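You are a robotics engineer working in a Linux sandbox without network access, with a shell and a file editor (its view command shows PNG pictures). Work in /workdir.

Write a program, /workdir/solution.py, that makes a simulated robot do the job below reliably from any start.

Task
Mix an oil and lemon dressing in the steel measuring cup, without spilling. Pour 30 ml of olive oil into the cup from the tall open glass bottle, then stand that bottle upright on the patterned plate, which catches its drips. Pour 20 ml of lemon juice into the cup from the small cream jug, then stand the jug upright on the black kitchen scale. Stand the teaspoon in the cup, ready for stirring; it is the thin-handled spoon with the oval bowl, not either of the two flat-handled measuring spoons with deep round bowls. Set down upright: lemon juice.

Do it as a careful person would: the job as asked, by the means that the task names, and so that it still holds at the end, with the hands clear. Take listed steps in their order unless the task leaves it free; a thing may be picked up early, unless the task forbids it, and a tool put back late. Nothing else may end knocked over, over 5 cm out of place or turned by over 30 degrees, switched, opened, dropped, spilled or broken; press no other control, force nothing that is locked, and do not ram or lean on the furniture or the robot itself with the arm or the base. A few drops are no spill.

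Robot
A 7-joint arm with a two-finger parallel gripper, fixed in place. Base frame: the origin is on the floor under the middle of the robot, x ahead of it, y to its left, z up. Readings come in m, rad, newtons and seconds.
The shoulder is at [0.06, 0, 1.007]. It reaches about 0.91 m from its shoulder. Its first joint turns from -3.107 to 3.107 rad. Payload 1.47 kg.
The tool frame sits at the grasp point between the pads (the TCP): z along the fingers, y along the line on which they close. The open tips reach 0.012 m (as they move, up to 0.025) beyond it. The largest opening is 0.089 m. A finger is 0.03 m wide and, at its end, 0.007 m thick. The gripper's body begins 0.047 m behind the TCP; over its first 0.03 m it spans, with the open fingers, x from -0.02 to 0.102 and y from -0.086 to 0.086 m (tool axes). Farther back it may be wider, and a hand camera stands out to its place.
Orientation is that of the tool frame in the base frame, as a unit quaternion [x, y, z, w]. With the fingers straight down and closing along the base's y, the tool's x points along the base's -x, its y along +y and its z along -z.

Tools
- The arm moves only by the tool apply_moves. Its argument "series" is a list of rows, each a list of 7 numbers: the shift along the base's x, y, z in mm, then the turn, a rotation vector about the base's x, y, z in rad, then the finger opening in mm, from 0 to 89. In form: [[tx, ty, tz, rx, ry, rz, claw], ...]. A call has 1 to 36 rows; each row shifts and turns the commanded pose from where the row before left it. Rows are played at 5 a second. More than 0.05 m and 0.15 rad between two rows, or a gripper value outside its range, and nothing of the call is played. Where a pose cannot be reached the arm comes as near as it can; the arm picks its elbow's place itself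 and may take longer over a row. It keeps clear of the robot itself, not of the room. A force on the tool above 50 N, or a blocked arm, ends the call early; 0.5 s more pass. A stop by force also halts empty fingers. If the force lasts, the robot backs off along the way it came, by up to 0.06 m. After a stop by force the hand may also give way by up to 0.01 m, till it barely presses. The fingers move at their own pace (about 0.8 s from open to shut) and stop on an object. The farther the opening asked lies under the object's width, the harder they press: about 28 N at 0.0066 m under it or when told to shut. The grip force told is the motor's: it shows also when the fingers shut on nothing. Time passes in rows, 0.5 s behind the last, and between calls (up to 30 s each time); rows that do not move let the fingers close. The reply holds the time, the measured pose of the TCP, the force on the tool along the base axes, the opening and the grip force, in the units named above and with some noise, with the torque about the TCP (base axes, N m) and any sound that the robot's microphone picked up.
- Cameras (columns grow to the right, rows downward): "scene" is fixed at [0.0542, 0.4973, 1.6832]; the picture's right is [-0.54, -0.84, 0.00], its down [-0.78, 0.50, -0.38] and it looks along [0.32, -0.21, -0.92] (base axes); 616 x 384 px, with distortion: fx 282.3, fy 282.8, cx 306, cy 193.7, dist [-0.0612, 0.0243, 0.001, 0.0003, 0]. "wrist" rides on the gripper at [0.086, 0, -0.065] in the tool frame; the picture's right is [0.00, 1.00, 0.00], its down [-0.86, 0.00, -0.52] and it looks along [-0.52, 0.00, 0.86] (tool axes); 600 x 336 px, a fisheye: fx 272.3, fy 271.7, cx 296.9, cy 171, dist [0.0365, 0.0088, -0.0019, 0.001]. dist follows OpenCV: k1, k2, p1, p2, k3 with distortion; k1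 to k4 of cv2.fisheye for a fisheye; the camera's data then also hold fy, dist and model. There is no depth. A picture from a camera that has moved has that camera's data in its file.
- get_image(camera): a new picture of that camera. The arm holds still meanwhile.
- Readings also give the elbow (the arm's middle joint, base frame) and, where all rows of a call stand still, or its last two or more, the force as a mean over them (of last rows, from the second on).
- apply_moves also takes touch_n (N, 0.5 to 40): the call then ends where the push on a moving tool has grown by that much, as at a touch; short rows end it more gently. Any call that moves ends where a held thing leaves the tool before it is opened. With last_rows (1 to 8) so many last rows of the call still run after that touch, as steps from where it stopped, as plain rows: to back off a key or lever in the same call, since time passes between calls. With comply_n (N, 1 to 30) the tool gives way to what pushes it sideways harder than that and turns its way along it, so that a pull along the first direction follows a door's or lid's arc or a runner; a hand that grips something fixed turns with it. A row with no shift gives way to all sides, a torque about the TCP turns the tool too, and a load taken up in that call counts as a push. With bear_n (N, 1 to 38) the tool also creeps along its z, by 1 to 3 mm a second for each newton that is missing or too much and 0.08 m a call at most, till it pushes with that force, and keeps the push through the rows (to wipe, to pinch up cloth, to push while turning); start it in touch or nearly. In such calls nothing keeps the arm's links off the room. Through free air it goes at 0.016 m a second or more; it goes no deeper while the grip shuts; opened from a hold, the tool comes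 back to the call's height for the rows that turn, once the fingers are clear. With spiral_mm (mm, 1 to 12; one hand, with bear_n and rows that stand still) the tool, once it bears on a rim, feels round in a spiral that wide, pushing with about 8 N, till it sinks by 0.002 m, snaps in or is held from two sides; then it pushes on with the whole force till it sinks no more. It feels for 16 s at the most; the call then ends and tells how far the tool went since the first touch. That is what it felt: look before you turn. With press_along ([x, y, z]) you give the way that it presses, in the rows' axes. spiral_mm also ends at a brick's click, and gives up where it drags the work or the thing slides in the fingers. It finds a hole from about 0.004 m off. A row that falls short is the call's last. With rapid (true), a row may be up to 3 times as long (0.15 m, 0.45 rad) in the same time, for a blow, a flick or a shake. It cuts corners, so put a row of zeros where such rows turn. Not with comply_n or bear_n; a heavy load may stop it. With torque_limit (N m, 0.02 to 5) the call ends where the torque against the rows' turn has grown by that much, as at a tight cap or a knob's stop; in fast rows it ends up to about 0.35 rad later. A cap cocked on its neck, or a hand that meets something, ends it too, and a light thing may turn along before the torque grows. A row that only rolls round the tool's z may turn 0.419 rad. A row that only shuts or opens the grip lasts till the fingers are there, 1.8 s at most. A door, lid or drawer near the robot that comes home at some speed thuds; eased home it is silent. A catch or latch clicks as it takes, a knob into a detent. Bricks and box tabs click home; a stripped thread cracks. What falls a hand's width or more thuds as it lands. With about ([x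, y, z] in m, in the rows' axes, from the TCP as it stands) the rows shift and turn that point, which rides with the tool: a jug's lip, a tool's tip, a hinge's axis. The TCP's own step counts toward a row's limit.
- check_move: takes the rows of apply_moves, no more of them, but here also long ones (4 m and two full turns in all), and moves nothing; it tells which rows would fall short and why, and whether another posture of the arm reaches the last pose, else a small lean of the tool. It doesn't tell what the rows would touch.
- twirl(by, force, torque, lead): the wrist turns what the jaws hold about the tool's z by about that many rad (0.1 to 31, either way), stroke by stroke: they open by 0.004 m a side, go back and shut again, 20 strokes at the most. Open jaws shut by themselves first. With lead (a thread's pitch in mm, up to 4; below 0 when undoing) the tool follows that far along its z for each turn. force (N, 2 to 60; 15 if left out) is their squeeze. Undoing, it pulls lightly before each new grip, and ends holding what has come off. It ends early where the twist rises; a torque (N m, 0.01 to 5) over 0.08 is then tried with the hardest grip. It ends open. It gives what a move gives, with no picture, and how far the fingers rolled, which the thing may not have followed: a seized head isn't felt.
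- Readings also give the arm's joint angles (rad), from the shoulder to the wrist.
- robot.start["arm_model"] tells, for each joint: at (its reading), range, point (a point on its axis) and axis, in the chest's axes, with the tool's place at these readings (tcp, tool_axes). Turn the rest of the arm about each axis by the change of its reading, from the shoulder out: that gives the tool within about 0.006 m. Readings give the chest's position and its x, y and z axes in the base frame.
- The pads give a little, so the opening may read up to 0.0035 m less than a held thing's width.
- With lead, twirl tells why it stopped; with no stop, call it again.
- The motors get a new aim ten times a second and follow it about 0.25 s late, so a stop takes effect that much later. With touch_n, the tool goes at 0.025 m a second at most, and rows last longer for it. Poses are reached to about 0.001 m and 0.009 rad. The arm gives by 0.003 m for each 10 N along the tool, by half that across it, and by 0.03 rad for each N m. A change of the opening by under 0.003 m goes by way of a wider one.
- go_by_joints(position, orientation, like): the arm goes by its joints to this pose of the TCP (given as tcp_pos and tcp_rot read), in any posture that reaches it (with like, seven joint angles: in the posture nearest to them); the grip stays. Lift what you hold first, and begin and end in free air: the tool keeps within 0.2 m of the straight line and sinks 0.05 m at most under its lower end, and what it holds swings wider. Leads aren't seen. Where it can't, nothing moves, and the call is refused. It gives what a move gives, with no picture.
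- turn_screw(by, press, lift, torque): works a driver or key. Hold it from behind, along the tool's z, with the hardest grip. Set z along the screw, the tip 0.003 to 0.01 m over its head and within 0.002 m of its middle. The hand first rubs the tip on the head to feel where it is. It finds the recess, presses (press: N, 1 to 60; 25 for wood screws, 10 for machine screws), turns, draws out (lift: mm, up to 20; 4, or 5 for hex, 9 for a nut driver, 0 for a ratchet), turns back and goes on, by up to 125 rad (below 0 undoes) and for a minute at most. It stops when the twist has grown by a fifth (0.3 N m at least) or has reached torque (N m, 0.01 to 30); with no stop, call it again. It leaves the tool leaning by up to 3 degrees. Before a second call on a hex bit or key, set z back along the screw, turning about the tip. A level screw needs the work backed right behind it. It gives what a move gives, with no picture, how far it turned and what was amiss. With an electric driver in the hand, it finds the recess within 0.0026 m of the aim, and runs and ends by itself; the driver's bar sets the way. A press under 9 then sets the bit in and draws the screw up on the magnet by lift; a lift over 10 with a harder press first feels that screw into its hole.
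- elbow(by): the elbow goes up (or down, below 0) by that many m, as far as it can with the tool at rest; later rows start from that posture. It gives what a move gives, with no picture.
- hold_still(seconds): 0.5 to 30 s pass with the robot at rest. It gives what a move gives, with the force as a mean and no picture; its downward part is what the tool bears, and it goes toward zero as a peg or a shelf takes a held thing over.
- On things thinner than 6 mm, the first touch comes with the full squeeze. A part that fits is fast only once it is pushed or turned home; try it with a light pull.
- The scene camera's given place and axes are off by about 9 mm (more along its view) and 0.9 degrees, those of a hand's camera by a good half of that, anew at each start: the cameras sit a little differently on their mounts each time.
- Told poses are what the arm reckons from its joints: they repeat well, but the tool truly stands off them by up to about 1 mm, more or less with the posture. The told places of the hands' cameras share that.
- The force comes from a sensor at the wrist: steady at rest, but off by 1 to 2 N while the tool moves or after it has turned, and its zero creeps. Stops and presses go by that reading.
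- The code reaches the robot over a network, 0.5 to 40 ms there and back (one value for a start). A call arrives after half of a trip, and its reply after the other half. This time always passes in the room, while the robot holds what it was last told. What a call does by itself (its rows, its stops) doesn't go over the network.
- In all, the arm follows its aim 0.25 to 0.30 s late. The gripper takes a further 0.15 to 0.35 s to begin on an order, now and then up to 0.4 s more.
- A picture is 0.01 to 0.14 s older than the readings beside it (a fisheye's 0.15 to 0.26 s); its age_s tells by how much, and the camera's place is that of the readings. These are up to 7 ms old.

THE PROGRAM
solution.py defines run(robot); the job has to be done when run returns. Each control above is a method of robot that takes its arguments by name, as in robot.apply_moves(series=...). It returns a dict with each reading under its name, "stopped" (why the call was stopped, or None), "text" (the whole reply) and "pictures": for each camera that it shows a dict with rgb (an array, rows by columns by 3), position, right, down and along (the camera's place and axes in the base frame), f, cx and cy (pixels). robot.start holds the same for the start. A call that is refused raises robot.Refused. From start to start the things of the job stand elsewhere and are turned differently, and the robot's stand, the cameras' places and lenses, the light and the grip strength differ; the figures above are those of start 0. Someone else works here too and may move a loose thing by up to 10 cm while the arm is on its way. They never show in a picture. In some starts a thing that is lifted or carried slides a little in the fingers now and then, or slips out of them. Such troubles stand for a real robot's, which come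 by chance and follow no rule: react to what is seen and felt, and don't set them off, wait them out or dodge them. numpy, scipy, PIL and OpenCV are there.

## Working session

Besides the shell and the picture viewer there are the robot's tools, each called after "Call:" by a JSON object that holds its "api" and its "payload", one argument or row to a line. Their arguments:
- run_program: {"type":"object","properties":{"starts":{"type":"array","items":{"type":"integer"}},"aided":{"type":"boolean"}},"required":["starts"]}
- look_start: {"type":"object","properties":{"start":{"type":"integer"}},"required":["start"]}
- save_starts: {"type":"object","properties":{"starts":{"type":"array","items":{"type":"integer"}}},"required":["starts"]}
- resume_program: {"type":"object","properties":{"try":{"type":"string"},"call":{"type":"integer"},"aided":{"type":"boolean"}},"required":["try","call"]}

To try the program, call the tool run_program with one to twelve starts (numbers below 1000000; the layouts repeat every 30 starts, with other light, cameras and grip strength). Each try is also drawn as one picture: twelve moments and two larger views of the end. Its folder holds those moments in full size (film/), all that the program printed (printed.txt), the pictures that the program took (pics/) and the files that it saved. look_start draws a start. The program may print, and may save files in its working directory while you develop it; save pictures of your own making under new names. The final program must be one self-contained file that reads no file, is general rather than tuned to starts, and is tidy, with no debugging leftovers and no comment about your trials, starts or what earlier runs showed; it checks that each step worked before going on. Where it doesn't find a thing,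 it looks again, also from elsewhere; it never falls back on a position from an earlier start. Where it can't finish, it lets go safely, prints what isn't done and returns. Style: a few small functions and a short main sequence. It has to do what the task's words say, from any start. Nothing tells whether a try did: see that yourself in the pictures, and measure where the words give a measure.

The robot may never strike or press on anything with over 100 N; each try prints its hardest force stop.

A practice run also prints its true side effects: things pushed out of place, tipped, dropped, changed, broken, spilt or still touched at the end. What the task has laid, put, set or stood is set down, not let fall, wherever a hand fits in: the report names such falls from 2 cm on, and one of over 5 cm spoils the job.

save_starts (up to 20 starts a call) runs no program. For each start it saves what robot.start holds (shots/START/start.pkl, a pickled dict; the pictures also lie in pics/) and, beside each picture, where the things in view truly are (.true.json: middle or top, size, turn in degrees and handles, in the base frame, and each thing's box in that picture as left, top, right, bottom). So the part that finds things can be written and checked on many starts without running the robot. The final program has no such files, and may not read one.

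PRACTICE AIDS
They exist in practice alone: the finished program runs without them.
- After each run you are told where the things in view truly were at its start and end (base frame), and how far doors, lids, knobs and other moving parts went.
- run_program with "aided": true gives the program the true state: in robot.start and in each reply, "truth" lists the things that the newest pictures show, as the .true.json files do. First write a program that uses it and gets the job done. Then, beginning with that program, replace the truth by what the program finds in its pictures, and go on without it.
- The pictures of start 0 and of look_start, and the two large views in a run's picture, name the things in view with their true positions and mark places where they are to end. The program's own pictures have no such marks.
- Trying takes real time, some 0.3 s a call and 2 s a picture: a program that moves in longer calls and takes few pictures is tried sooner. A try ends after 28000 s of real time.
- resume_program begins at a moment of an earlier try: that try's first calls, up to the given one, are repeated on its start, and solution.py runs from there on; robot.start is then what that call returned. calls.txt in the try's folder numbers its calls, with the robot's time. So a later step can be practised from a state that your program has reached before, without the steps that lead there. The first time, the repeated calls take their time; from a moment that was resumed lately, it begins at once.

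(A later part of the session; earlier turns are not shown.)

```bash
cd /workdir && cat src/a_geom.py src/b_see.py src/b_things.py
```

```text
"""Mix an oil and lemon dressing in the steel measuring cup.

Things are found by fitting their outlines to the pictures.  Each handling (grasp, carry, pour, set
down) is chosen from many sampled routes, played through on a model of the arm.  The liquids are dosed
in small pours, with the level in the cup measured after each.  Lengths are in m, angles in rad.
"""
import time
from dataclasses import dataclass

import cv2
import numpy as np
from numpy.linalg import inv, norm
from scipy import interpolate, ndimage
from scipy.spatial.transform import Rotation

X, Y, Z = np.eye(3)
DEG = np.pi / 180
COUNTER = 0.9
RNG = np.random.default_rng(0)
uniform = RNG.uniform


class Trouble(Exception):
    """A step could not be done."""


# ---------------------------------------------------------------- poses (4 x 4, singly or in batches)

def shift(*xyz):
    v = np.stack(np.broadcast_arrays(*xyz), -1) if len(xyz) == 3 else np.asarray(xyz[0], float)
    pose = np.tile(np.eye(4), v.shape[:-1] + (1, 1))
    pose[..., :3, 3] = v
    return pose


def turn(axis, angle=1.0):
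    v = np.asarray(axis) * np.asarray(angle, float)[..., None]
    pose = np.tile(np.eye(4), v.shape[:-1] + (1, 1))
    pose[..., :3, :3] = Rotation.from_rotvec(v.reshape(-1, 3)).as_matrix().reshape(v.shape + (3,))
    return pose


def place_of(pose):
    return pose[..., :3, 3]


def carried(pose, points):
    """Points given in the frame of a pose, in the base frame."""
    return points @ np.swapaxes(pose[..., :3, :3], -1, -2) + place_of(pose)[..., None, :]


def carried_balls(pose, balls):
    """The same for balls, which are rows of x, y, z and radius."""
    centres = carried(pose, balls[:, :3])
    return np.concatenate([centres, np.broadcast_to(balls[:, 3:], centres.shape[:-1] + (1,))], -1)


def gap(a, b):
    """Shift and rotation vector that lead from pose a to pose b."""
    rot = b[..., :3, :3] @ np.swapaxes(a[..., :3, :3], -1, -2)
    rotvec = Rotation.from_matrix(rot.reshape(-1, 3, 3)).as_rotvec().reshape(rot.shape[:-1])
    return place_of(b) - place_of(a), rotvec


def moved(pose, step, rotvec):
    out = turn(rotvec) @ pose
    out[..., :3, 3] = place_of(pose) + step
    return out


def heading(direction):
    return np.arctan2(direction[..., 1], direction[..., 0])


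def wrapped(angle):
    return (angle + np.pi) % (2 * np.pi) - np.pi


def pointing(azimuth, pitch):
    """The tool pointing along an azimuth, pitch below level, with its camera on top."""
    return turn(Z, azimuth) @ turn(Y, np.pi / 2 + pitch) @ turn(Z, np.pi)




# ---------------------------------------------------------------- pictures, and outlines fitted to them

BLURS = np.array([0.4, 1, 2, 3.5, 6])


class Picture:
    """A picture of the wrist camera with its geometry, and the directions of its edges as doubled complex
    angles.  What the balls (x, y, z, radius) hide is left out."""

    def __init__(self, data, correction=np.eye(4), balls=()):
        self.data, self.told = data, shift(data["position"])
        self.told[:3, :3] = np.transpose([data["right"], data["down"], data["along"]])
        self.axes, self.position = (self.told @ correction)[:3, :3], place_of(self.told @ correction)
        self.colour = np.log(cv2.GaussianBlur(data["rgb"].astype(np.float32), (0, 0), 0.7) + 12)
        rows, columns = np.indices(self.colour.shape[:2])
        pixels = columns + 1j * rows
        self.shown = np.abs(pixels - data["cx"] - 1j * data["cy"]) < 1.12 * data["f"]
        for *centre, radius in balls:
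            size = 1.1 * data["f"] * np.arcsin(min(1, radius / norm(centre - self.position)))
            self.shown &= np.abs(pixels - self.pixel(np.array(centre))) > size
        slope = (cv2.Scharr(self.colour, -1, 1, 0) + 1j * cv2.Scharr(self.colour, -1, 0, 1)) / 32
        energy = (np.abs(slope) ** 2).sum(2)
        crisp = np.maximum(0, 1 - ndimage.gaussian_filter(energy, 3) / (energy + 1e-12))
        edges = 1.5 * self.shown * crisp * (slope ** 2).sum(2) / (energy + 12 * np.median(energy))
        self.edges = [ndimage.gaussian_filter(edges, blur) for blur in BLURS]

    def pixel(self, points):
        """Where points appear, as column + 1j * row."""
        x, y, z = np.moveaxis((points - self.position) @ self.axes, -1, 0)
        k, off = self.data["dist"], np.sqrt(x * x + y * y) + 1e-9
        t = np.arctan2(off, z)
        t2 = np.minimum(t * t, 2)
        scale = t / off * (1 + t2 * (k[0] + t2 * (k[1] + t2 * (k[2] + t2 * k[3]))))
        return self.data["cx"] + self.data["f"] * scale * x + 1j * (self.data["cy"] + self.data["fy"] * scale * y)

    @staticmethod
    def sample(layer, pixel, order=1):
        return ndimage.map_coordinates(layer, [pixel.imag, pixel.real], order=order)


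def spaced(line, spacing):
    """Evenly spaced rows along a line of rows (x, y, z, radius) given in mm, and its direction at each."""
    line = np.array(line, float) / 1000
    ends = np.r_[0, np.cumsum(norm(np.diff(line[:, :3], axis=0), axis=1))]
    curve, along = interpolate.PchipInterpolator(ends, line), np.arange(spacing / 2, ends[-1], spacing)
    return curve(along), curve(along, 1)[:, :3]


def ring(radius, height, thick=0.0, spout=0.0, wide=1.0):
    """A level ring, perhaps drawn out along x to a spout that takes that much of it to either side."""
    angle = np.linspace(-np.pi, np.pi, 73)
    out = np.maximum(0, 1 - np.hypot(angle, 0.1) / wide)
    radius = radius + spout * (out / out.max()) ** 2
    return np.c_[radius * np.cos(angle), radius * np.sin(angle), np.full(73, height), np.full(73, thick)]


def mirrored(line):
    return [line, np.array(line) * (1, -1, 1, 1)]


class Shape:
    """The outline of a thing, in mm: rods along lines, the profile (radius, height) of a round body, and
    lines beside it that are bare of edges.  A search first tries its core, in so many turns, every slack m."""

    def __init__(self, lines, profile=None, bare=(), spacing=0.002, slack=0.005, core=None, turns=1):
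        parts = [spaced(line, spacing) for line in [*lines, *bare]]
        self.rods, self.directions = (np.vstack(part) for part in zip(*parts))
        self.signs = np.concatenate([np.full(len(rods), 1 if k < len(lines) else -1) for k, (rods, _) in enumerate(parts)])
        self.profile, self.slack, self.core, self.turns = np.zeros((3, 0)), slack, core or self, turns
        if profile:
            radius, height = np.array(profile).T / 1000
            curve, height = interpolate.PchipInterpolator(height, radius), np.linspace(height[0], height[-1], 2000)
            length = height + 0.03 * np.cumsum(np.abs(np.gradient(np.arctan(curve(height, 1)))))
            height = np.interp(np.arange(length[0], length[-1], spacing), length, height)
            self.profile = np.array([height, curve(height), curve(height, 1)])

    def edges(self, poses, eye, every):
        """The outline's points and directions as seen from the eye, and how each of them counts."""
        rods, back = self.rods[::every], poses[:, :3, :3].swapaxes(1, 2)
        points, directions = carried(poses, rods[:, :3]), self.directions[::every] @ back
        side = np.cross(directions, points - eye)
        points += side * (rods[:, 3] * (-1) ** np.arange(len(rods)) / norm(side, axis=2))[..., None]
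        parts = [(points, directions, np.broadcast_to(self.signs[::every], points.shape[:2]))]
        height, radius, slope = self.profile[:, ::every]
        x, y, z = np.einsum("nji,ni->jn", back, eye - place_of(poses))[..., None]
        cosine = (radius + slope * (z - height)) / (np.hypot(x, y) + 1e-9)
        for side in (-1, 1):
            angle = np.arctan2(y, x) + side * np.arccos(np.clip(cosine, -1, 1))
            out = np.stack([np.cos(angle), np.sin(angle), 0 * angle], -1)
            points = carried(poses, out * radius[:, None] + Z * height[:, None])
            parts.append((points, np.cross((out - Z * slope[:, None]) @ back, points - eye), np.abs(cosine) < 1))
        return (np.concatenate(part, 1) for part in zip(*parts))

    def match(self, pictures, poses, slack=0.0, every=1):
        """How well the pictures' edges follow the outline in each pose, give or take the slack: from 0 (by
        chance) to 1."""
        total, count = np.zeros((2, len(poses)))
        for picture in pictures:
            rays = carried(poses, self.rods[:, :3].mean(0)[None])[:, 0] - picture.position
            distance = norm(rays, axis=1)
            ahead = np.flatnonzero(rays @ picture.axes[:, 2] > 0.35 * distance)
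            for part in np.split(ahead, range(2000, len(ahead), 2000)) if len(ahead) else ():
                points, directions, shows = self.edges(poses[part], picture.position, every)
                pixel = picture.pixel(points)
                way = picture.pixel(points + 1e-4 * directions) - pixel
                blur = np.abs(BLURS - slack * picture.data["f"] / np.median(distance[ahead])).argmin()
                found = picture.sample(picture.edges[blur], pixel, int(blur < 2))
                total[part] -= np.where(shows < 0, np.abs(found), shows * (found * way.conj() / (way + 1e-12)).real).sum(1)
                count[part] += ((shows > 0) & picture.sample(picture.shown, pixel, 0)).sum(1)
        return total / np.maximum(count, 0.5 * ((self.signs > 0).sum() + self.profile.shape[1]) / every * len(pictures) ** 0.6)

    def settle(self, pictures, pose, spread, frame=None, rounds=12):
        """The best matching pose near the given one, and its match.  spread: how far it may be off along
        x, y and z and in its turns about them, in the given frame or else its own."""
        mean, scatter, weights = np.zeros(6), np.diag(spread), np.linspace(2, 0, 12) / 12
        frame = pose if frame is None else frame
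        for left in np.linspace(1, 0, rounds):
            change = mean + RNG.normal(0, 1, (200, len(scatter))) @ scatter
            poses = frame @ turn(change[:, 3:]) @ shift(change[:, :3]) @ inv(frame) @ pose
            match = self.match(pictures, poses, 0.6 * max(spread[:3]) * left ** 3, 3 if left > 0.3 else 1)
            best = change[np.argsort(0.002 * ((change / np.maximum(spread, 1e-9)) ** 2).sum(1) - match)[:12]]
            mean, scatter = weights @ best, (best - mean) * np.sqrt(weights)[:, None]
        return poses[match.argmax()], match.max()

    def search(self, pictures, origin, low, high, avoid=()):
        """The best matching upright pose, and its match.  It lies between two corners (x, y) in the
        frame of the origin, and outside the cylinders to avoid."""
        def best(shape, poses, count, slack, by_turn=1):
            poses = poses[np.argsort(-shape.match(pictures, poses, slack, 5))]
            cells = np.c_[place_of(poses) / (2 * self.slack), by_turn * 2 * heading(poses[:, :3, 0])].round()
            return poses[np.sort(np.unique(cells, axis=0, return_index=True)[1])[:count]]

        slack = min(self.slack, np.sqrt(np.prod(np.subtract(high, low)) / 8000))
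        x, y, spin = np.mgrid[low[0]:high[0]:slack, low[1]:high[1]:slack, :self.turns].reshape(3, -1)
        poses = origin @ shift(x, y, 0) @ turn(Z, (spin + uniform(0, 1, len(x))) * np.pi / self.turns)
        for x, y, radius, top in avoid:
            poses = poses[(norm(place_of(poses)[:, :2] - (x, y), axis=1) > radius) | (origin[2, 3] > top - 0.02)]
        poses = best(self.core, poses, 150, slack, 0)[:, None] @ turn(Z, np.arange(0, 360, 5) * DEG)
        for count, slack in ((100, slack), (25, 0.5 * slack)):
            jitter = RNG.normal(0, 0.7, (50, 3)) * (slack, slack, 15 * slack)
            poses = best(self, poses.reshape(-1, 4, 4), count, slack)[:, None] @ shift(jitter * (1, 1, 0)) @ turn(Z, jitter[:, 2])
        fits = [self.settle(pictures, pose, [0.002, 0.002, 0, 0, 0, 0.04], rounds=8) for pose in best(self, poses.reshape(-1, 4, 4), 4, slack / 2)]
        return max(fits, key=lambda fit: fit[1])


FINGERS = Shape(mirrored([(15, 52.9, -26, 0), (15, 52.9, -5, 0)]) + mirrored([(15, 52, -3, 0), (15, 52, 12.1, 0)])
                + mirrored([(15, 52, 12.1, 0), (15, 46, 12.1, 0)]) + mirrored([(13, 44.5, 11.8, 0), (-13.9, 44.5, 11.8, 0)])
                + mirrored([(-13.9, 44.5, 11.8, 0), (-13.9, 44.5, -20, 0)]), spacing=0.001)


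def mounting(pictures, tool):
    """How the wrist camera stands off its told pose, by where the open fingers appear in its pictures."""
    picture = pictures[0]
    picture.edges = [np.mean(layers, 0) for layers in zip(*(each.edges for each in pictures))]
    poses = tool @ shift(RNG.normal(0, 0.006, (5000, 3)))
    seen, _ = FINGERS.settle([picture], poses[FINGERS.match([picture], poses, 0.001, 3).argmax()], [0.002] * 6, rounds=18)
    return inv(picture.told) @ tool @ inv(seen) @ picture.told


def rod(radius, *points):
    """A line through points (x, z)."""
    return [(x, 0, z, radius) for x, z in points]


def frame(left, right, half, height):
    """The four sides of a level oblong."""
    return [[(x, -half, height, 0), (x, half, height, 0)] for x in (left, right)] + mirrored([(left, half, height, 0), (right, half, height, 0)])


SHAPES = dict(
    bottle=Shape([ring(12.6, 245.7, 1), ring(11.4, 267.6)],
                 [(27, 0), (31.2, 5), (31.2, 166), (29, 175), (24, 185), (18.8, 195), (13.6, 205), (12.5, 215), (12.5, 240)], spacing=0.003),
    cup=Shape([ring(42, 64.8, 0, 5.6, 0.6), rod(1.15, (-43, 60), (-58, 59.4), (-65.4, 54), (-71, 35))], [(23.7, 0), (25.7, 2), (34.6, 31), (40.7, 60)]),
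    jug=Shape([ring(29.4, 98.5, 1.1, 7.5, 0.76), rod(5.7, (-32, 84), (-50, 86), (-64, 79), (-71.6, 65), (-66, 48), (-53, 33), (-40, 26))],
              [(28.8, 0), (31.1, 8), (34.8, 20), (37.6, 35), (35, 52), (32.2, 66), (30.4, 80)]),
    plate=Shape([ring(114.6, 20.3), ring(79.4, 14.8), ring(64.9, 4.5)], spacing=0.006, slack=0.008),
    scale=Shape(frame(-108.8, 108.8, 84, 16) + frame(-97.8, -72.9, 30.3, 18), spacing=0.005, slack=0.012, turns=8),
    spoon=Shape([ring(14, 7.4) * (1.6, 1, 1, 1), [(-23, 0, 12.5, 2.3), (-44, 0, 11, 1.8), (-79, 0, 6.9, 3.2), (-115, 0, 3.2, 4.2)]],
                bare=[[(45, 0, 0, 2), (28, 0, 0, 2)], [(-25, 0, 0, 13), (-110, 0, 0, 14)], [(20, 0, 0, 23), (-20, 0, 0, 23)]], spacing=0.001, slack=0.004,
                core=Shape([ring(17, 7)], spacing=0.0012)),
    salt=Shape([ring(42.4, 45, 1.8)], [(40, 0), (43, 4), (43.3, 40)]),
    bowl=Shape([ring(116.3, 91.8)], spacing=0.006, slack=0.008))


def aiming(pictures, poses):
    """The turn of the wrist camera about the fingertips that makes all pictures agree on where these things are."""
    tips, rows = np.array([0, 0.035, 0.1]), [np.eye(3, 4 + 2 * len(poses)) * 0.05]
    for k, (name, pose) in enumerate(poses.items()):
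        for picture in pictures:
            seen, match = SHAPES[name].settle([picture], pose, [0.004, 0.004, 0, 0, 0, 0.015], rounds=9)
            ray = place_of(seen) - picture.position
            moves = np.cross(picture.axes.T, ray - picture.axes @ tips)
            moves -= ray * moves[:, 2:] / ray[2]
            row = np.c_[-moves[:, :2].T, np.eye(2, 2 * len(poses), 2 * k), place_of(seen)[:2] - place_of(pose)[:2]]
            rows.append(row * (match > 0.35) * (ray[2] / norm(ray)) ** 2)
    rows = np.vstack(rows)
    return shift(tips) @ turn(np.linalg.lstsq(rows[:, :-1], rows[:, -1], rcond=None)[0][:3]) @ shift(-tips)
```

```bash
cd /workdir && cat src/c_plan.py src/d_arm.py
```

```text
# ---------------------------------------------------------------- a model of the arm, and routes tried on it

SHOULDER = np.array([0.06, 0.0, 1.007])
MAST = (-0.11, 0.175, 0.035, 1.5)            # obstacles are upright cylinders: x, y, radius, top
HEAD = np.array([-0.08, 0.18, 1.55, 0.12])
OPEN = 0.089
PALM = [(0, y, -0.07, 0.025) for y in (-0.03, 0, 0.03)] + [(0, y, -0.11, 0.036) for y in (-0.017, 0.017)] + [
    (0.089, 0, -0.086, 0.021), (0.055, 0, -0.115, 0.015), (-0.042, 0, -0.104, 0.025), (0, 0, -0.165, 0.045),
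    (0, 0, -0.21, 0.043), (0, 0, -0.255, 0.043)]


def hand_balls(opening):
    """Balls (x, y, z, radius) that cover the hand, in the tool frame."""
    y, tip = opening / 2, 0.025 - 1.6 * opening ** 2
    finger = [(x, y + 0.005, tip - back, 0.009) for x in (-0.008, 0.008) for back in (0.008, 0.03)]
    finger += [(0, 0.04 + 0.75 * y, -0.045 - 0.6 * y, 0.013), (0, 0.02 + 0.85 * y, -0.045, 0.013)]
    return np.array(PALM + finger + [(x, -y, z, r) for x, y, z, r in finger])


def clear_of(balls, obstacles):
    """The least distance from the balls of each candidate to the obstacles."""
    x, y, radius, top = np.array(obstacles).T
    side = np.hypot(balls[..., :1] - x, balls[..., 1:2] - y) - radius
    above = balls[..., 2:3] - top
    distance = np.where((side > 0) & (above > 0), np.hypot(side, above), np.maximum(side, above))
    return (distance.min(-1) - balls[..., 3]).min(-1)


def apart(a, b):
    """The least distance between two sets of balls, for each candidate."""
    return (norm(a[:, :, None, :3] - b[:, None, :, :3], axis=3) - a[:, :, None, 3] - b[:, None, :, 3]).min((1, 2))


class ArmModel:
    """Kinematics and clearances for batches of joint angles."""

    def __init__(self, start):
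        told, chest = start["arm_model"], np.array(start["chest position"])
        self.at, (self.low, self.high) = np.array(told["at"]), np.array(told["range"]).T
        self.low[3] = 0.53      # the elbow is never quite stretched
        self.points = np.vstack([told["point"], told["tcp"]]) + chest
        self.axes = np.array(told["axis"]) / norm(told["axis"], axis=1, keepdims=True)
        self.cross = np.cross(np.eye(3), self.axes[:, None])
        self.tool = Rotation.from_matrix(np.transpose(told["tool_axes"])).as_matrix()

    def forward(self, q):
        """The tool's pose, and the joints' places and axes."""
        a = (q - self.at)[..., None, None]
        turns = np.eye(3) + np.sin(a) * self.cross + (1 - np.cos(a)) * (self.cross @ self.cross)
        points, axes, rot = np.empty((len(q), 8, 3)), np.empty((len(q), 7, 3)), np.eye(3)
        points[:, 0] = self.points[0]
        for i in range(7):
            rot = rot @ turns[:, i]
            axes[:, i] = rot @ self.axes[i]
            points[:, i + 1] = points[:, i] + rot @ (self.points[i + 1] - self.points[i])
        pose = shift(points[:, 7])
        pose[:, :3, :3] = rot @ self.tool
        return pose, points[:, :7], axes

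    def reach(self, q, goal, rounds, damping=1e-4):
        """The joints nearest to q that reach the goals, as the robot picks them, and what is left over."""
        for done in range(rounds + 1):
            pose, points, axes = self.forward(q)
            error = np.hstack(gap(pose, goal))
            if done == rounds:
                return q, np.abs(error).max(1)
            jac = np.concatenate([np.cross(axes, place_of(pose)[:, None] - points), axes], 2)
            step = (jac @ np.linalg.solve(jac.swapaxes(1, 2) @ jac + damping * np.eye(6), error[..., None]))[..., 0]
            q = np.clip(q + step / np.maximum(1, 2 * np.abs(step).max(1, keepdims=True)), self.low, self.high)

    def freedom(self, q):
        return np.minimum(q - self.low, self.high - q).min(1)

    def balls(self, q, opening):
        """Balls that cover the upper arm (3), the forearm (4), the wrist (3) and the hand."""
        pose, points, axes = self.forward(q)
        upper = [points[:, 2] - axes[:, 2] * back for back in (0.2, 0.1, 0)]
        fore = [points[:, 3] - axes[:, 3] * 0.03] + [points[:, 4] - axes[:, 4] * back for back in (0.3, 0.23, 0.16)]
        wrist = [points[:, 4] - axes[:, 4] * 0.09 - axes[:, 5] * 0.04, points[:, 4] - axes[:, 5] * 0.045, points[:, 4]]
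        radii = np.tile([0.06, 0.06, 0.06, 0.085, 0.06, 0.055, 0.05, 0.05, 0.052, 0.052], (len(q), 1))
        return np.hstack([np.dstack([np.stack(upper + fore + wrist, 1), radii]), carried_balls(pose, hand_balls(opening))])

    def clearance(self, q, obstacles, opening=OPEN, touching=()):
        """The room left to the obstacles and the robot itself.  The hand may meet the things in touching,
        which the rest of the arm has to keep off."""
        balls = self.balls(q, opening)
        return np.min([clear_of(balls, [MAST, *obstacles]), clear_of(balls[:, :10], [MAST, *touching]),
                       clear_of(balls[:, 5:], [(*SHOULDER[:2], 0.075, 1.075)]), apart(balls, HEAD[None, None]),
                       apart(balls[:, 7:], balls[:, :3]), apart(balls[:, 10:], balls[:, 3:7]) + 0.01], 0)


class Routes:
    """Candidate routes of the hand, extended leg by leg; those that the arm can't follow drop out.
    Whatever array is set as an attribute holds one row for each candidate."""

    def __init__(self, model, q, **choices):
        self.model = model
        self.first = self.q = q
        self.pose = model.forward(q)[0]
        self.freedom, self.cost = np.ones(len(q)), np.zeros(len(q))
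        vars(self).update(choices)

    @classmethod
    def anywhere(cls, model, poses, **choices):
        """Routes that begin at the poses, in whatever posture."""
        seeds = uniform(0.7 * model.low, 0.7 * model.high, (len(poses), 7))
        seeds[:, 0] = heading(place_of(poses) - SHOULDER) + RNG.normal(0, 0.8, len(poses))
        seeds[:, 1:3] *= 0.5
        q, error = model.reach(seeds, poses, 25, 1e-3)
        routes = cls(model, q, **choices)
        routes.pose = poses
        routes.keep((error < 1e-3) & (model.freedom(q) > 0.15))
        return routes

    def __len__(self):
        return len(self.q)

    def keep(self, which):
        vars(self).update({name: rows[which] for name, rows in vars(self).items() if isinstance(rows, np.ndarray)})
        if not len(self):
            raise Trouble("the arm has no clear way")

    def score(self):
        return np.minimum(self.freedom / 0.4, 1) - self.cost

    def branch(self, count):
        """Copy the candidates, the better ones more often, to try different next legs on them."""
        weight = np.exp(2.5 * (self.score() - self.score().max()))
        self.keep(RNG.choice(len(self), count, p=weight / weight.sum()))
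        return count

    def follow(self, name, poses, obstacles, load=None, least=0.008, **hand):
        """Add a leg through the poses.  load: balls of a held thing, whose frame the tool has at self.grip."""
        setattr(self, name, np.stack([np.broadcast_to(pose, self.pose.shape) for pose in poses], 1))
        self.room = np.full(len(self), 0.03)
        for k in range(len(poses)):
            step, rotvec = gap(self.pose, getattr(self, name)[:, k])
            parts = int(max(norm(step, axis=1).max() / 0.03, norm(rotvec, axis=1).max() / 0.15)) + 1
            self.step, self.rotvec = step / parts, rotvec / parts
            for _ in range(parts):
                self.pose = moved(self.pose, self.step, self.rotvec)
                q, error = self.model.reach(self.q, self.pose, 2)
                swing, self.q = np.abs(q - self.q).max(1), q
                allowed = 0.02 + 2.5 * norm(self.rotvec, axis=1) + 10 * norm(self.step, axis=1)
                room = self.model.clearance(q, obstacles, **hand)
                if load is not None:
                    balls = carried_balls(self.pose @ inv(self.grip), load)
                    room = np.minimum(room, clear_of(balls, [MAST, (*SHOULDER[:2], 0.12, 1.4), *obstacles]))
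                self.room, self.freedom = np.minimum(self.room, room), np.minimum(self.freedom, self.model.freedom(q))
                self.cost = self.cost + 0.04 * swing
                self.keep((error < 2e-3) & (swing < allowed) & (room > least) & (self.freedom > 0.08))
        self.cost = self.cost + 20 * (0.03 - self.room)

    def carry(self, name, goals, obstacles, load, **hand):
        """Add a leg that takes an upright held thing to the goals, turning it either way round."""
        begin, count = self.pose @ inv(self.grip), len(self)
        spin = wrapped(heading(goals[:, :3, 0]) - heading(begin[:, :3, 0]))
        spin -= 2 * np.pi * np.sign(spin) * (np.abs(spin) > uniform(1.5, 4, count))
        middle = (place_of(begin) + place_of(goals)) / 2
        middle[:, 2] = np.maximum(begin[:, 2, 3], goals[:, 2, 3]) + uniform(0, 0.1, count)
        middle[:, :2] += (middle - SHOULDER)[:, :2] * uniform(-0.15, 0.35, (count, 1))
        via = shift(middle) @ turn(Z, heading(begin[:, :3, 0]) + spin / 2)
        self.follow(name, [via @ self.grip, goals @ self.grip], obstacles, load, **hand)

    def best(self, count=1):
        self.keep(np.argsort(-self.score())[:count])
        return self


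def joint_line(a, b, step):
    return np.linspace(a, b, int(np.abs(b - a).max() / step) + 2)


def joint_way(model, start, goal, obstacles):
    """Joint angles to pass through on a clear way from start to goal."""
    need = min(0.05, model.clearance(np.array([start, goal]), obstacles).min() - 0.004)

    def free(a, b):
        return model.clearance(joint_line(a, b, 0.05), obstacles).min() >= need

    if free(start, goal):
        return [goal]
    trees = [[start]], [[goal]]
    for attempt in range(1500):
        near = start + (goal - start) * uniform() + RNG.normal(0, 0.25 + attempt / 400, 7)
        via = np.clip(near, model.low + 0.1, model.high - 0.1)
        joined = []
        for tree in trees:
            way = min(tree, key=lambda way: norm(way[-1] - via) + 0.5 * len(way))
            if free(way[-1], via):
                tree.append(way + [via])
                joined.append(way)
        if len(joined) == 2:
            return joined[0][1:] + [via] + joined[1][::-1]
    raise Trouble("the arm has no clear way")


# ---------------------------------------------------------------- the arm itself

class Arm:
    """Moves the robot and keeps the pose and the opening that it was last told."""

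    def __init__(self, robot):
        self.robot, self.reading, self.model = robot, robot.start, ArmModel(robot.start)
        self.pose, self.opening = self.measured(), OPEN

    def measured(self):
        return shift(self.reading["tcp_pos"]) @ turn(Rotation.from_quat(self.reading["tcp_rot"]).as_rotvec())

    def joints(self):
        return np.array(self.reading["joint angles"])

    def play(self, poses, **options):
        """Send one row for each pose.  Tells why the robot stopped early, if it did."""
        for k in range(0, len(poses), 36):
            rows = []
            for pose in poses[k:k + 36]:
                step, rotvec = gap(self.pose, pose)
                rows.append([*(1000 * step).tolist(), *rotvec.tolist(), 1000 * float(self.opening)])
                self.pose = pose
            self.reading = self.robot.apply_moves(series=rows, **options)
            step, rotvec = gap(self.pose, self.measured())
            if self.reading["stopped"] or norm(step) > 0.012 or norm(rotvec) > 0.08:
                self.pose = self.measured()
                return self.reading["stopped"] or "fell short"
        return None

    def glide(self, poses, speed=0.12, **options):
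        """Go through the poses, easing in and out so that nothing sloshes."""
        corners = np.array([self.pose, *poses])
        step, rotvec = gap(corners[:-1], corners[1:])
        length = np.maximum(norm(step, axis=1), 0.25 * norm(rotvec, axis=1)) + 1e-9
        ends = np.r_[0, np.cumsum(length)]
        count = np.arange(int(ends[-1] / (0.2 * speed) + 2 * min(1, ends[-1] / 0.03)) + 1)
        pace = np.minimum(np.minimum(count, count[::-1]) + 1, 3)
        along = np.cumsum(pace) / pace.sum() * ends[-1]
        leg = np.clip(np.searchsorted(ends, along) - 1, 0, len(length) - 1)
        part = ((along - ends[leg]) / length[leg])[:, None]
        return self.play(moved(corners[leg], step[leg] * part, rotvec[leg] * part), **options)

    def go(self, poses, speed=0.12, **options):
        stop = self.glide(poses, speed, **options)
        if stop:
            raise Trouble("the arm stopped: " + stop)

    def width(self):
        return self.reading["gripper_width"]

    def open_to(self, opening):
        self.opening = opening
        self.play([self.pose] * 3)

    def swing(self, goal, obstacles):
        """Take the empty hand to a posture."""
        for via in joint_way(self.model, self.joints(), goal, obstacles):
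            for q in joint_line(self.joints(), via, 0.8)[1:]:
                pose = self.model.forward(q[None])[0][0]
                try:
                    self.reading = self.robot.go_by_joints(position=place_of(pose).tolist(), like=q.tolist(),
                                                           orientation=Rotation.from_matrix(pose[:3, :3]).as_quat().tolist())
                except self.robot.Refused as refusal:
                    raise Trouble(f"the arm would not move: {refusal}")
                self.pose = pose
                if self.reading["stopped"]:
                    self.pose = self.measured()
                    raise Trouble("the arm stopped: " + self.reading["stopped"])
```

```bash
cd /workdir && cat src/e_kitchen.py src/f_task.py
```

```text
# ---------------------------------------------------------------- what stands where

CAMERA = shift(0.0864, 0, -0.0642) @ turn(Y, -31.1 * DEG) @ turn(Z, np.pi / 2)
LOW_THINGS = (0, 0, 2, COUNTER + 0.015)
ANYTHING = [(*place_of(shift(SHOULDER) @ turn(Z, a) @ shift(0.52, 0, 0))[:2], 0.3, 1.17) for a in np.arange(-100, 101, 20) * DEG]
FOOTPRINTS = dict(      # upright cylinders: x and y in the thing's frame, radius, top
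    bottle=[(0, 0, 0.033, 0.268)], cup=[(0, 0, 0.044, 0.065), (-0.056, 0, 0.013, 0.062)],
    jug=[(0, 0, 0.04, 0.1), (-0.048, 0, 0.012, 0.092), (-0.066, 0, 0.012, 0.088)], plate=[(0, 0, 0.115, 0.021)],
    scale=[(x, y, 0.052, 0.02) for x in (-0.082, -0.018, 0.046) for y in (-0.04, 0.04)],
    spoon=[], salt=[(0, 0, 0.044, 0.046)], bowl=[(0, 0, 0.123, 0.095)])
BALLS = dict(
    bottle=np.array([(0, 0, z, 0.034) for z in (0.025, 0.06, 0.095, 0.13, 0.165)] + [(0, 0, z, 0.015) for z in (0.21, 0.235, 0.257)]),
    jug=np.array([(0, 0, 0.036, 0.038), (0, 0, 0.072, 0.03), (0.028, 0, 0.094, 0.01), (-0.052, 0, 0.055, 0.028)]),
    spoon=np.array([(0.055, 0, 0.007, 0.016), (0.02, 0, 0.01, 0.008), (-0.01, 0, 0.01, 0.006), (-0.06, 0, 0.004, 0.007)]))
WIDTHS = dict(bottle=0.063, jug=0.074, spoon=0.007)


def in_sight(cameras, points, balls):
    """For each pose of the wrist camera, whether all points are in its picture and none behind its balls."""
    rays = points - place_of(cameras)[:, None]
    far = norm(rays, axis=2, keepdims=True)
    _, down, along = np.moveaxis(rays / far @ cameras[:, :3, :3], -1, 0)
    framed = (along > 0.56) & (np.abs(down / np.sinc(np.arccos(along) / np.pi)) < 0.56)
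    centres = balls[..., :3] - place_of(cameras)[:, None]
    depth = rays / far @ centres.swapaxes(1, 2)
    hidden = (depth > 0) & (depth < far) & ((centres ** 2).sum(2)[:, None] - depth ** 2 < balls[:, None, :, 3] ** 2)
    return framed.all(1) & ~hidden.any((1, 2))


class Kitchen:
    """Knows where the things stand and how the hand holds one, and looks to keep that true."""

    def __init__(self, robot):
        self.arm, self.poses, self.mount = Arm(robot), {}, None
        self.held, self.grip = None, np.eye(4)

    def cylinders(self, name):
        pose = self.poses[name]
        return [(*place_of(pose @ shift(x, y, 0))[:2], radius, pose[2, 3] + top) for x, y, radius, top in FOOTPRINTS[name]]

    def obstacles(self, *but):
        return [LOW_THINGS] + [each for name in self.poses if name not in (self.held, *but) for each in self.cylinders(name)]

    def hand(self):
        """Balls that cover the fingers and what they hold, in the tool frame."""
        load = carried_balls(inv(self.grip), BALLS[self.held]) if self.held else np.zeros((0, 4))
        return np.vstack([hand_balls(self.arm.width())[len(PALM):], load])

    def shoot(self, camera):
        time.sleep(0.4)
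        return self.arm.robot.get_image(camera=camera)["pictures"][camera]

    def wrist_picture(self):
        return Picture(self.shoot("wrist"), self.mount, carried_balls(self.arm.pose, self.hand()))

    def scene_picture(self):
        arm = self.arm.model.balls(self.arm.joints()[None], self.arm.width())[0]
        return Picture(self.shoot("scene"), balls=np.vstack([arm, carried_balls(self.arm.pose, self.hand())]))

    def rise(self):
        """Take the empty hand up above everything, drawing it in as far as its reach needs."""
        routes, pose = self.routes(60), self.arm.pose
        routes.cost = np.linspace(0, 0.5, 60)
        step = routes.cost[:, None] * (SHOULDER - place_of(pose)) * (1, 1, 0) + Z * max(0, 1.27 - pose[2, 3])
        routes.follow("up", [shift(step * (0.2, 0.2, 0.5)) @ pose, shift(step) @ pose], self.obstacles(), least=-0.005)
        self.arm.go(routes.best().up[0], 0.16)

    def survey(self):
        """Look over the counter from above, and find everything on it."""
        arm, views = self.arm, []
        self.rise()
        sweep = np.linspace(-76, 76, 5) * DEG
        for azimuth in sweep if arm.joints()[0] < 0 else sweep[::-1]:
            arm.swing(np.array([azimuth, -0.42, 0, 1.8, 0, 1.05, 0]), ANYTHING + [LOW_THINGS])
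            views.append((self.shoot("wrist"), carried_balls(arm.pose, self.hand())))
        if self.mount is None:
            self.mount = mounting([Picture(data) for data, _ in views], Picture(views[0][0]).told @ inv(CAMERA))
        self.identify([Picture(data, self.mount, balls) for data, balls in views] + [self.scene_picture()])

    def routes(self, count=1):
        """Routes that begin where the arm is."""
        return Routes(self.arm.model, np.tile(self.arm.joints(), (count, 1)), grip=np.tile(self.grip, (count, 1, 1)))

    def viewpoints(self, target, radius, elevation, distance, tilt, lowest=0.0, count=40000):
        """Routes to poses from which the camera sees a level circle past the held thing, which leans by tilt
        at the most and stays that much above the counter."""
        begin = self.arm.pose
        swing = heading(target - SHOULDER) - heading(place_of(begin) - SHOULDER)
        poses = turn(Z, RNG.normal(swing * uniform(0, 1, count), 0.6)) @ turn(RNG.normal(0, 0.4, (count, 3))) @ begin
        rays = (poses @ CAMERA @ turn(np.c_[uniform(-0.2, 0.45, count), uniform(-0.85, 0.85, count), np.zeros(count)]))[:, :3, 2]
        far, steep = uniform(*distance, count), np.arcsin(-rays[:, 2])
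        poses[:, :3, 3] += target - rays * far[:, None] - place_of(poses @ CAMERA)
        fit = ((poses @ inv(self.grip))[:, 2, 2] > np.cos(tilt)) & (steep > elevation[0]) & (steep < elevation[1])
        poses, far, balls = poses[fit], far[fit], carried_balls(poses[fit], self.hand())
        routes = self.routes(len(poses))
        step, rotvec = gap(begin, poses)
        bow = norm(step, axis=1, keepdims=True) * uniform(0, 0.8, (len(poses), 1))
        routes.via = moved(begin, step / 2 + bow * (place_of(begin) + step / 2 - SHOULDER), rotvec / 2)
        routes.goal, routes.cost = poses, 4 * far + bow[:, 0] + 0.5 * norm(np.hstack([step, rotvec]), axis=1)
        routes.keep(in_sight(poses @ CAMERA, target + ring(radius, 0)[::6] / 1000, balls) & (clear_of(balls, [LOW_THINGS]) > lowest))
        routes.best(700)
        routes.follow("look", [routes.via, routes.goal], self.obstacles(), BALLS[self.held], opening=self.arm.width())
        return routes


# ---------------------------------------------------------------- the job

STANDOFF = shift(0, 0, -0.11)
NEAR = dict(bottle=shift(0, 0, -0.05), jug=shift(0, 0, -0.05), spoon=shift(0, 0, -0.025))
OPENINGS = dict(bottle=OPEN, jug=OPEN, spoon=0.018)
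SPOON_TIP = shift(-0.071, 0, -0.009)


@dataclass
class Liquid:
    """A liquid and its vessel.  Tipped by onset, the vessel begins to run; each degree more gives about
    flow ml in one pour, and each drain ml that have gone take a degree more."""
    vessel: str
    stand: str
    amount: float
    lip: tuple
    tall: float
    poised: float
    onset: float
    flow: float
    drain: float
    steepest: float
    poured: float = 0.0

    def tipped(self, spot, degrees):
        """The vessel's pose with its lip over the spot, as low as its body allows."""
        height = max(0.02, self.tall * np.cos(degrees * DEG))
        return spot @ shift(0, 0, height) @ turn(Y, degrees * DEG) @ shift(-np.array(self.lip))


def round_the_bottle(count):
    """Ways to hold a thing, as poses of the tool in its frame, and what speaks against each."""
    return shift(0, 0, 0.12) @ pointing(uniform(-np.pi, np.pi, count), uniform(0, 12, count) * DEG), np.zeros(count)


def through_the_handle(count):
    aside, pitch = uniform(-12, 8, count) * DEG, uniform(8, 26, count) * DEG
    return shift(0, 0, 0.059) @ pointing((np.pi / 2 + aside) * RNG.choice([-1, 1], count), pitch), 2 * np.abs(aside) + 1.5 * pitch


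def over_the_rim(count):
    aside = uniform(-40, 40, count) * DEG
    return shift(0, 0, 0.07) @ pointing(aside + np.pi * RNG.integers(2, size=count), np.pi / 2), 0.5 * np.abs(aside)


def across_the_spoon(count):
    (along, across), flip = RNG.normal(0, 0.2, (2, count)).clip(-0.4, 0.4), RNG.integers(2, size=count)
    tips = shift(-0.026 + 0.02 * along, 0, 0.0005 + 0.015 * (np.abs(np.sin(along)) + np.abs(np.sin(across))))
    hand = turn(X, across) @ turn(Y, -along) @ pointing(np.pi * flip, np.pi / 2) @ shift(0, 0, -0.025)
    return tips @ hand, 2.5 * np.abs(along) + 10 * np.abs(across) + 0.5 * flip


GRIPS = dict(bottle=round_the_bottle, jug=through_the_handle, spoon=across_the_spoon)


class Cook(Kitchen):
    """The add_ methods each extend routes by a stage of the job; the others do the job."""

    def approaches(self, name, grips, spin=0.0, count=4000):
        """Routes that begin before a thing, in any posture.  spin: as if it were turned by up to so much."""
        grip, cost = grips(count)
        thing = self.poses[name] @ turn(Z, uniform(-spin, spin, count))
        aside = (SHOULDER - place_of(thing)) * (1, 1, 0) * uniform(0, 0.13 * (name == "spoon"), (count, 1))
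        aside[:, 2] = uniform(0, 0.04 * (name == "jug"), count)
        return Routes.anywhere(self.arm.model, shift(aside) @ thing @ grip @ STANDOFF, thing=thing, grip=grip, first_grip=grip,
                               aside=aside, cost=cost + 3 * norm(aside, axis=1))

    def add_grasp(self, routes, name, lift=0.12):
        others = self.obstacles(name)
        routes.follow("before", [shift(routes.aside) @ routes.thing @ routes.grip @ STANDOFF], self.obstacles())
        goal, close = routes.thing @ routes.grip, dict(least=0.003, opening=OPENINGS[name], touching=self.obstacles())
        routes.follow("grasp", [goal @ NEAR[name], goal], others[name == "spoon":], **close)
        routes.follow("lift", [shift(lift / 4 * Z) @ routes.pose, shift(lift * Z + routes.aside * (1, 1, 0)) @ routes.pose], others[1:], **close)

    def add_turn(self, routes, goal):
        """Turn the jug where it stands, either way round."""
        count, begin = routes.branch(500), routes.pose @ inv(routes.grip)
        spin = wrapped(heading(goal[:3, 0]) - heading(begin[:, :3, 0]))
        spin -= 2 * np.pi * np.sign(spin) * RNG.integers(2, size=count)
        others = self.obstacles("jug")
        routes.follow("to_rest", [begin @ turn(Z, spin * part) @ routes.grip for part in (0.33, 0.67, 1)], others[1:], BALLS["jug"], least=0.003)
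        routes.follow("leave", [goal @ routes.grip, goal @ routes.grip @ STANDOFF], others)

    def add_pour(self, routes, liquid):
        count, name = routes.branch(1500), liquid.vessel
        if name == "bottle":
            routes.grip = turn(Z, RNG.choice([-1, 1], count) * uniform(80, 100, count) * DEG - heading(routes.grip[:, :3, 2])) @ routes.grip
        routes.spot = shift(0, 0, 0.065 + uniform(0, 0.03, count)) @ turn(Z, uniform(-np.pi, np.pi, count))
        routes.cost = routes.cost + 20 * (routes.spot[:, 2, 3] - 0.065)
        routes.spot = shift(place_of(self.poses["cup"])) @ routes.spot
        way = dict(obstacles=self.obstacles(name), load=BALLS[name], opening=WIDTHS[name])
        routes.carry("to_cup", shift(0, 0, 0.06) @ liquid.tipped(routes.spot, 0) @ shift(-0.3 * liquid.tall, 0, 0), **way)
        angles = np.linspace(0, liquid.poised, 4)[1:]
        routes.follow("poise", [shift(0, 0, 0.02) @ liquid.tipped(routes.spot, angle) @ routes.grip for angle in angles], **way)
        angles = [liquid.onset - 8, liquid.onset, liquid.steepest, liquid.onset, liquid.onset - 8]
        routes.follow("pour", [liquid.tipped(routes.spot, angle) @ routes.grip for angle in angles], **way)
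        routes.follow("unpoise", [*routes.poise.swapaxes(0, 1)[::-1], routes.to_cup[:, -1]], **way)

    def add_set_down(self, routes, name, stand):
        """stand: the plate, the scale, or the thing itself for the place where it stood."""
        count, place = routes.branch(1500), self.poses[stand]
        offset = {"scale": np.c_[uniform(-0.035, 0.01, count), uniform(-0.01, 0.01, count)], "plate": uniform(-0.008, 0.008, (count, 2))}
        x, y = offset.get(stand, np.zeros((count, 2))).T
        outward = heading(place_of(place) - SHOULDER)
        spin = outward - heading(routes.grip[:, :3, 2]) + RNG.normal(0, 1, count) * RNG.choice([0.15, 1.2], count)
        routes.cost = routes.cost + 15 * np.hypot(x, y)
        routes.rest = shift(place_of(place @ shift(x, y, dict(scale=0.018, plate=0.005).get(stand, 0)))) @ turn(Z, spin)
        others = self.obstacles(name)
        routes.carry("to_rest", shift(0, 0, 0.045) @ routes.rest, others, BALLS[name], opening=WIDTHS[name])
        routes.follow("leave", [routes.rest @ routes.grip, routes.rest @ routes.grip @ STANDOFF], others, opening=OPENINGS[name])

    def add_spoon_in_cup(self, routes):
        count, way = routes.branch(1500), dict(load=BALLS["spoon"], opening=WIDTHS["spoon"])
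        floor = shift(place_of(self.poses["cup"])) @ turn(Z, uniform(-np.pi, np.pi, count)) @ shift(0.012, 0, 0.006)
        routes.rest = floor @ turn(Y, 54 * DEG) @ SPOON_TIP
        routes.carry("to_cup", floor @ shift(-0.05, 0, 0.16), self.obstacles(), **way)
        routes.follow("upend", [shift(0, 0, 0.1) @ routes.rest @ routes.grip], self.obstacles(), **way)
        routes.follow("leave", [routes.rest @ routes.grip, routes.rest @ routes.grip @ STANDOFF], self.obstacles(), least=0.002, opening=0.03)

    @staticmethod
    def plan(begin, *stages):
        """The best route through the stages, out of those that begin() makes."""
        for _ in range(3):
            try:
                routes = begin()
                for stage in stages:
                    stage(routes)
                return routes.best()
            except Trouble:
                pass
        raise Trouble("the arm has no clear way")

    def take(self, name, *later, grips=None, lift=0.12):
        """Pick a thing up in a way that allows the later stages."""
        arm, stages = self.arm, [lambda routes: self.add_grasp(routes, name, lift), *later]

        def from_here():
            routes = self.routes()
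            routes.thing, routes.aside = self.poses[name][None], route.aside
            return routes

        route = self.plan(lambda: self.approaches(name, grips or GRIPS[name]), *stages)
        arm.swing(route.first[0], self.obstacles())
        self.grip = route.first_grip[0]
        for _ in range(3):
            self.locate(name, [self.wrist_picture()])
            route = self.plan(from_here, *stages)
            astray = norm(gap(arm.pose, route.before[0, 0])[0])
            arm.go(route.before[0])
            if astray < 0.015:
                break
        arm.opening = OPENINGS[name]
        arm.go([route.grasp[0, 0]])
        self.wrist_picture()
        if name == "spoon":
            arm.go([route.grasp[0, 1] @ shift(0, 0, -0.008)], 0.04)
            print("touch", arm.glide([route.grasp[0, 1] @ shift(0, 0, 0.004)], 0.006, touch_n=2.5), place_of(arm.measured()) - place_of(route.grasp[0, 1]), arm.reading["ft_force"])
            arm.play([shift(0, 0, 0.0005) @ arm.pose])
        else:
            arm.go([route.grasp[0, 1]], 0.025, touch_n=8)
        arm.open_to(0)
        if not 0.4 < arm.width() / WIDTHS[name] < 1 + 0.007 / WIDTHS[name]:
            raise Trouble(f"the fingers did not close on the {name}")
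        self.held = name
        self.wrist_picture()
        arm.go(route.lift[0], 0.08)
        self.check_hold()

    def find_again(self, name, radius, *later):
        """Look at a thing past the held one, from a safe height."""
        target, grip = place_of(self.poses[name]) + 0.03 * Z, self.grip
        route = self.plan(lambda: self.viewpoints(target, radius, (35 * DEG, 80 * DEG), (0.22, 0.5), 20 * DEG, lowest=0.085), *later)
        self.arm.go(route.look[0])
        self.locate(name, [self.wrist_picture(), self.scene_picture()])

    def turn_jug(self, *later):
        """Turn the jug so that the hand can get at it from the side."""
        goal = self.plan(lambda: self.approaches("jug", through_the_handle, np.pi), lambda routes: self.add_grasp(routes, "jug"), *later).thing[0]
        self.take("jug", lambda routes: self.add_turn(routes, goal), grips=over_the_rim, lift=0.012)
        route = self.plan(self.routes, lambda routes: self.add_turn(routes, goal))
        self.arm.go(route.to_rest[0])
        self.wrist_picture()
        self.let_down(goal, *route.leave[0])

    def pour(self, liquid):
        arm, name = self.arm, liquid.vessel
        stages = lambda routes: self.add_pour(routes, liquid), lambda routes: self.add_set_down(routes, name, liquid.stand)
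        try:
            self.take(name, *stages)
        except Trouble:
            if name != "jug" or self.held:
                raise
            self.turn_jug(*stages)
            self.take(name, *stages)
        self.find_again("cup", 60, *stages)
        route = self.plan(self.routes, *stages)
        self.grip = route.grip[0]
        arm.go([*route.to_cup[0], *route.poise[0]])
        self.dose(liquid, route.spot[0])
        arm.go(route.unpoise[0])

    def tip(self, liquid, spot, degrees):
        """One small pour.  Tells how far the vessel truly leaned."""
        arm, poised = self.arm, shift(0, 0, 0.02) @ liquid.tipped(spot, liquid.poised) @ self.grip
        way = [poised] + [liquid.tipped(spot, degrees - less) @ self.grip for less in (8, 4, 0)]
        arm.go(way[:-1])
        arm.go(way[-1:], 0.02)
        arm.reading = arm.robot.hold_still(seconds=1.0)
        leaned = np.arccos((arm.measured() @ inv(self.grip))[2, 2]) / DEG
        arm.go(way[-2::-1])
        return leaned

    def set_down(self, stand):
        arm, name = self.arm, self.held
        self.find_again(stand, 100, lambda routes: self.add_set_down(routes, name, stand))
        route = self.plan(self.routes, lambda routes: self.add_set_down(routes, name, stand))
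        arm.go(route.to_rest[0])
        self.scene_picture()
        self.wrist_picture()
        arm.go([shift(0, 0, 0.03) @ route.leave[0, 0]])
        self.let_down(route.rest[0], *route.leave[0])

    def let_down(self, rest, down, away):
        arm, name = self.arm, self.held
        if not arm.glide([shift(0, 0, -0.012) @ down], 0.01, touch_n=3):
            raise Trouble(f"the {name} met nothing to stand on")
        print("touch", place_of(arm.pose) - place_of(down))
        self.poses[name], self.held = rest, None
        arm.open_to(OPENINGS[name])
        arm.go([down, down @ NEAR[name]], 0.04)
        arm.go([away])
        self.locate(name, [self.wrist_picture()])

    def stand_spoon(self):
        arm = self.arm
        self.take("spoon", self.add_spoon_in_cup)
        self.find_again("cup", 60, self.add_spoon_in_cup)
        route = self.plan(self.routes, self.add_spoon_in_cup)
        arm.go([*route.to_cup[0], *route.upend[0]], 0.18)
        self.wrist_picture()
        arm.go([shift(0, 0, 0.03) @ route.leave[0, 0]], 0.06)
        arm.glide([route.leave[0, 0]], 0.02, touch_n=3)
        self.wrist_picture()
        self.held = None
        arm.open_to(0.03)
        arm.go([arm.pose @ STANDOFF], 0.08)
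        arm.open_to(OPEN)
        self.wrist_picture()
```

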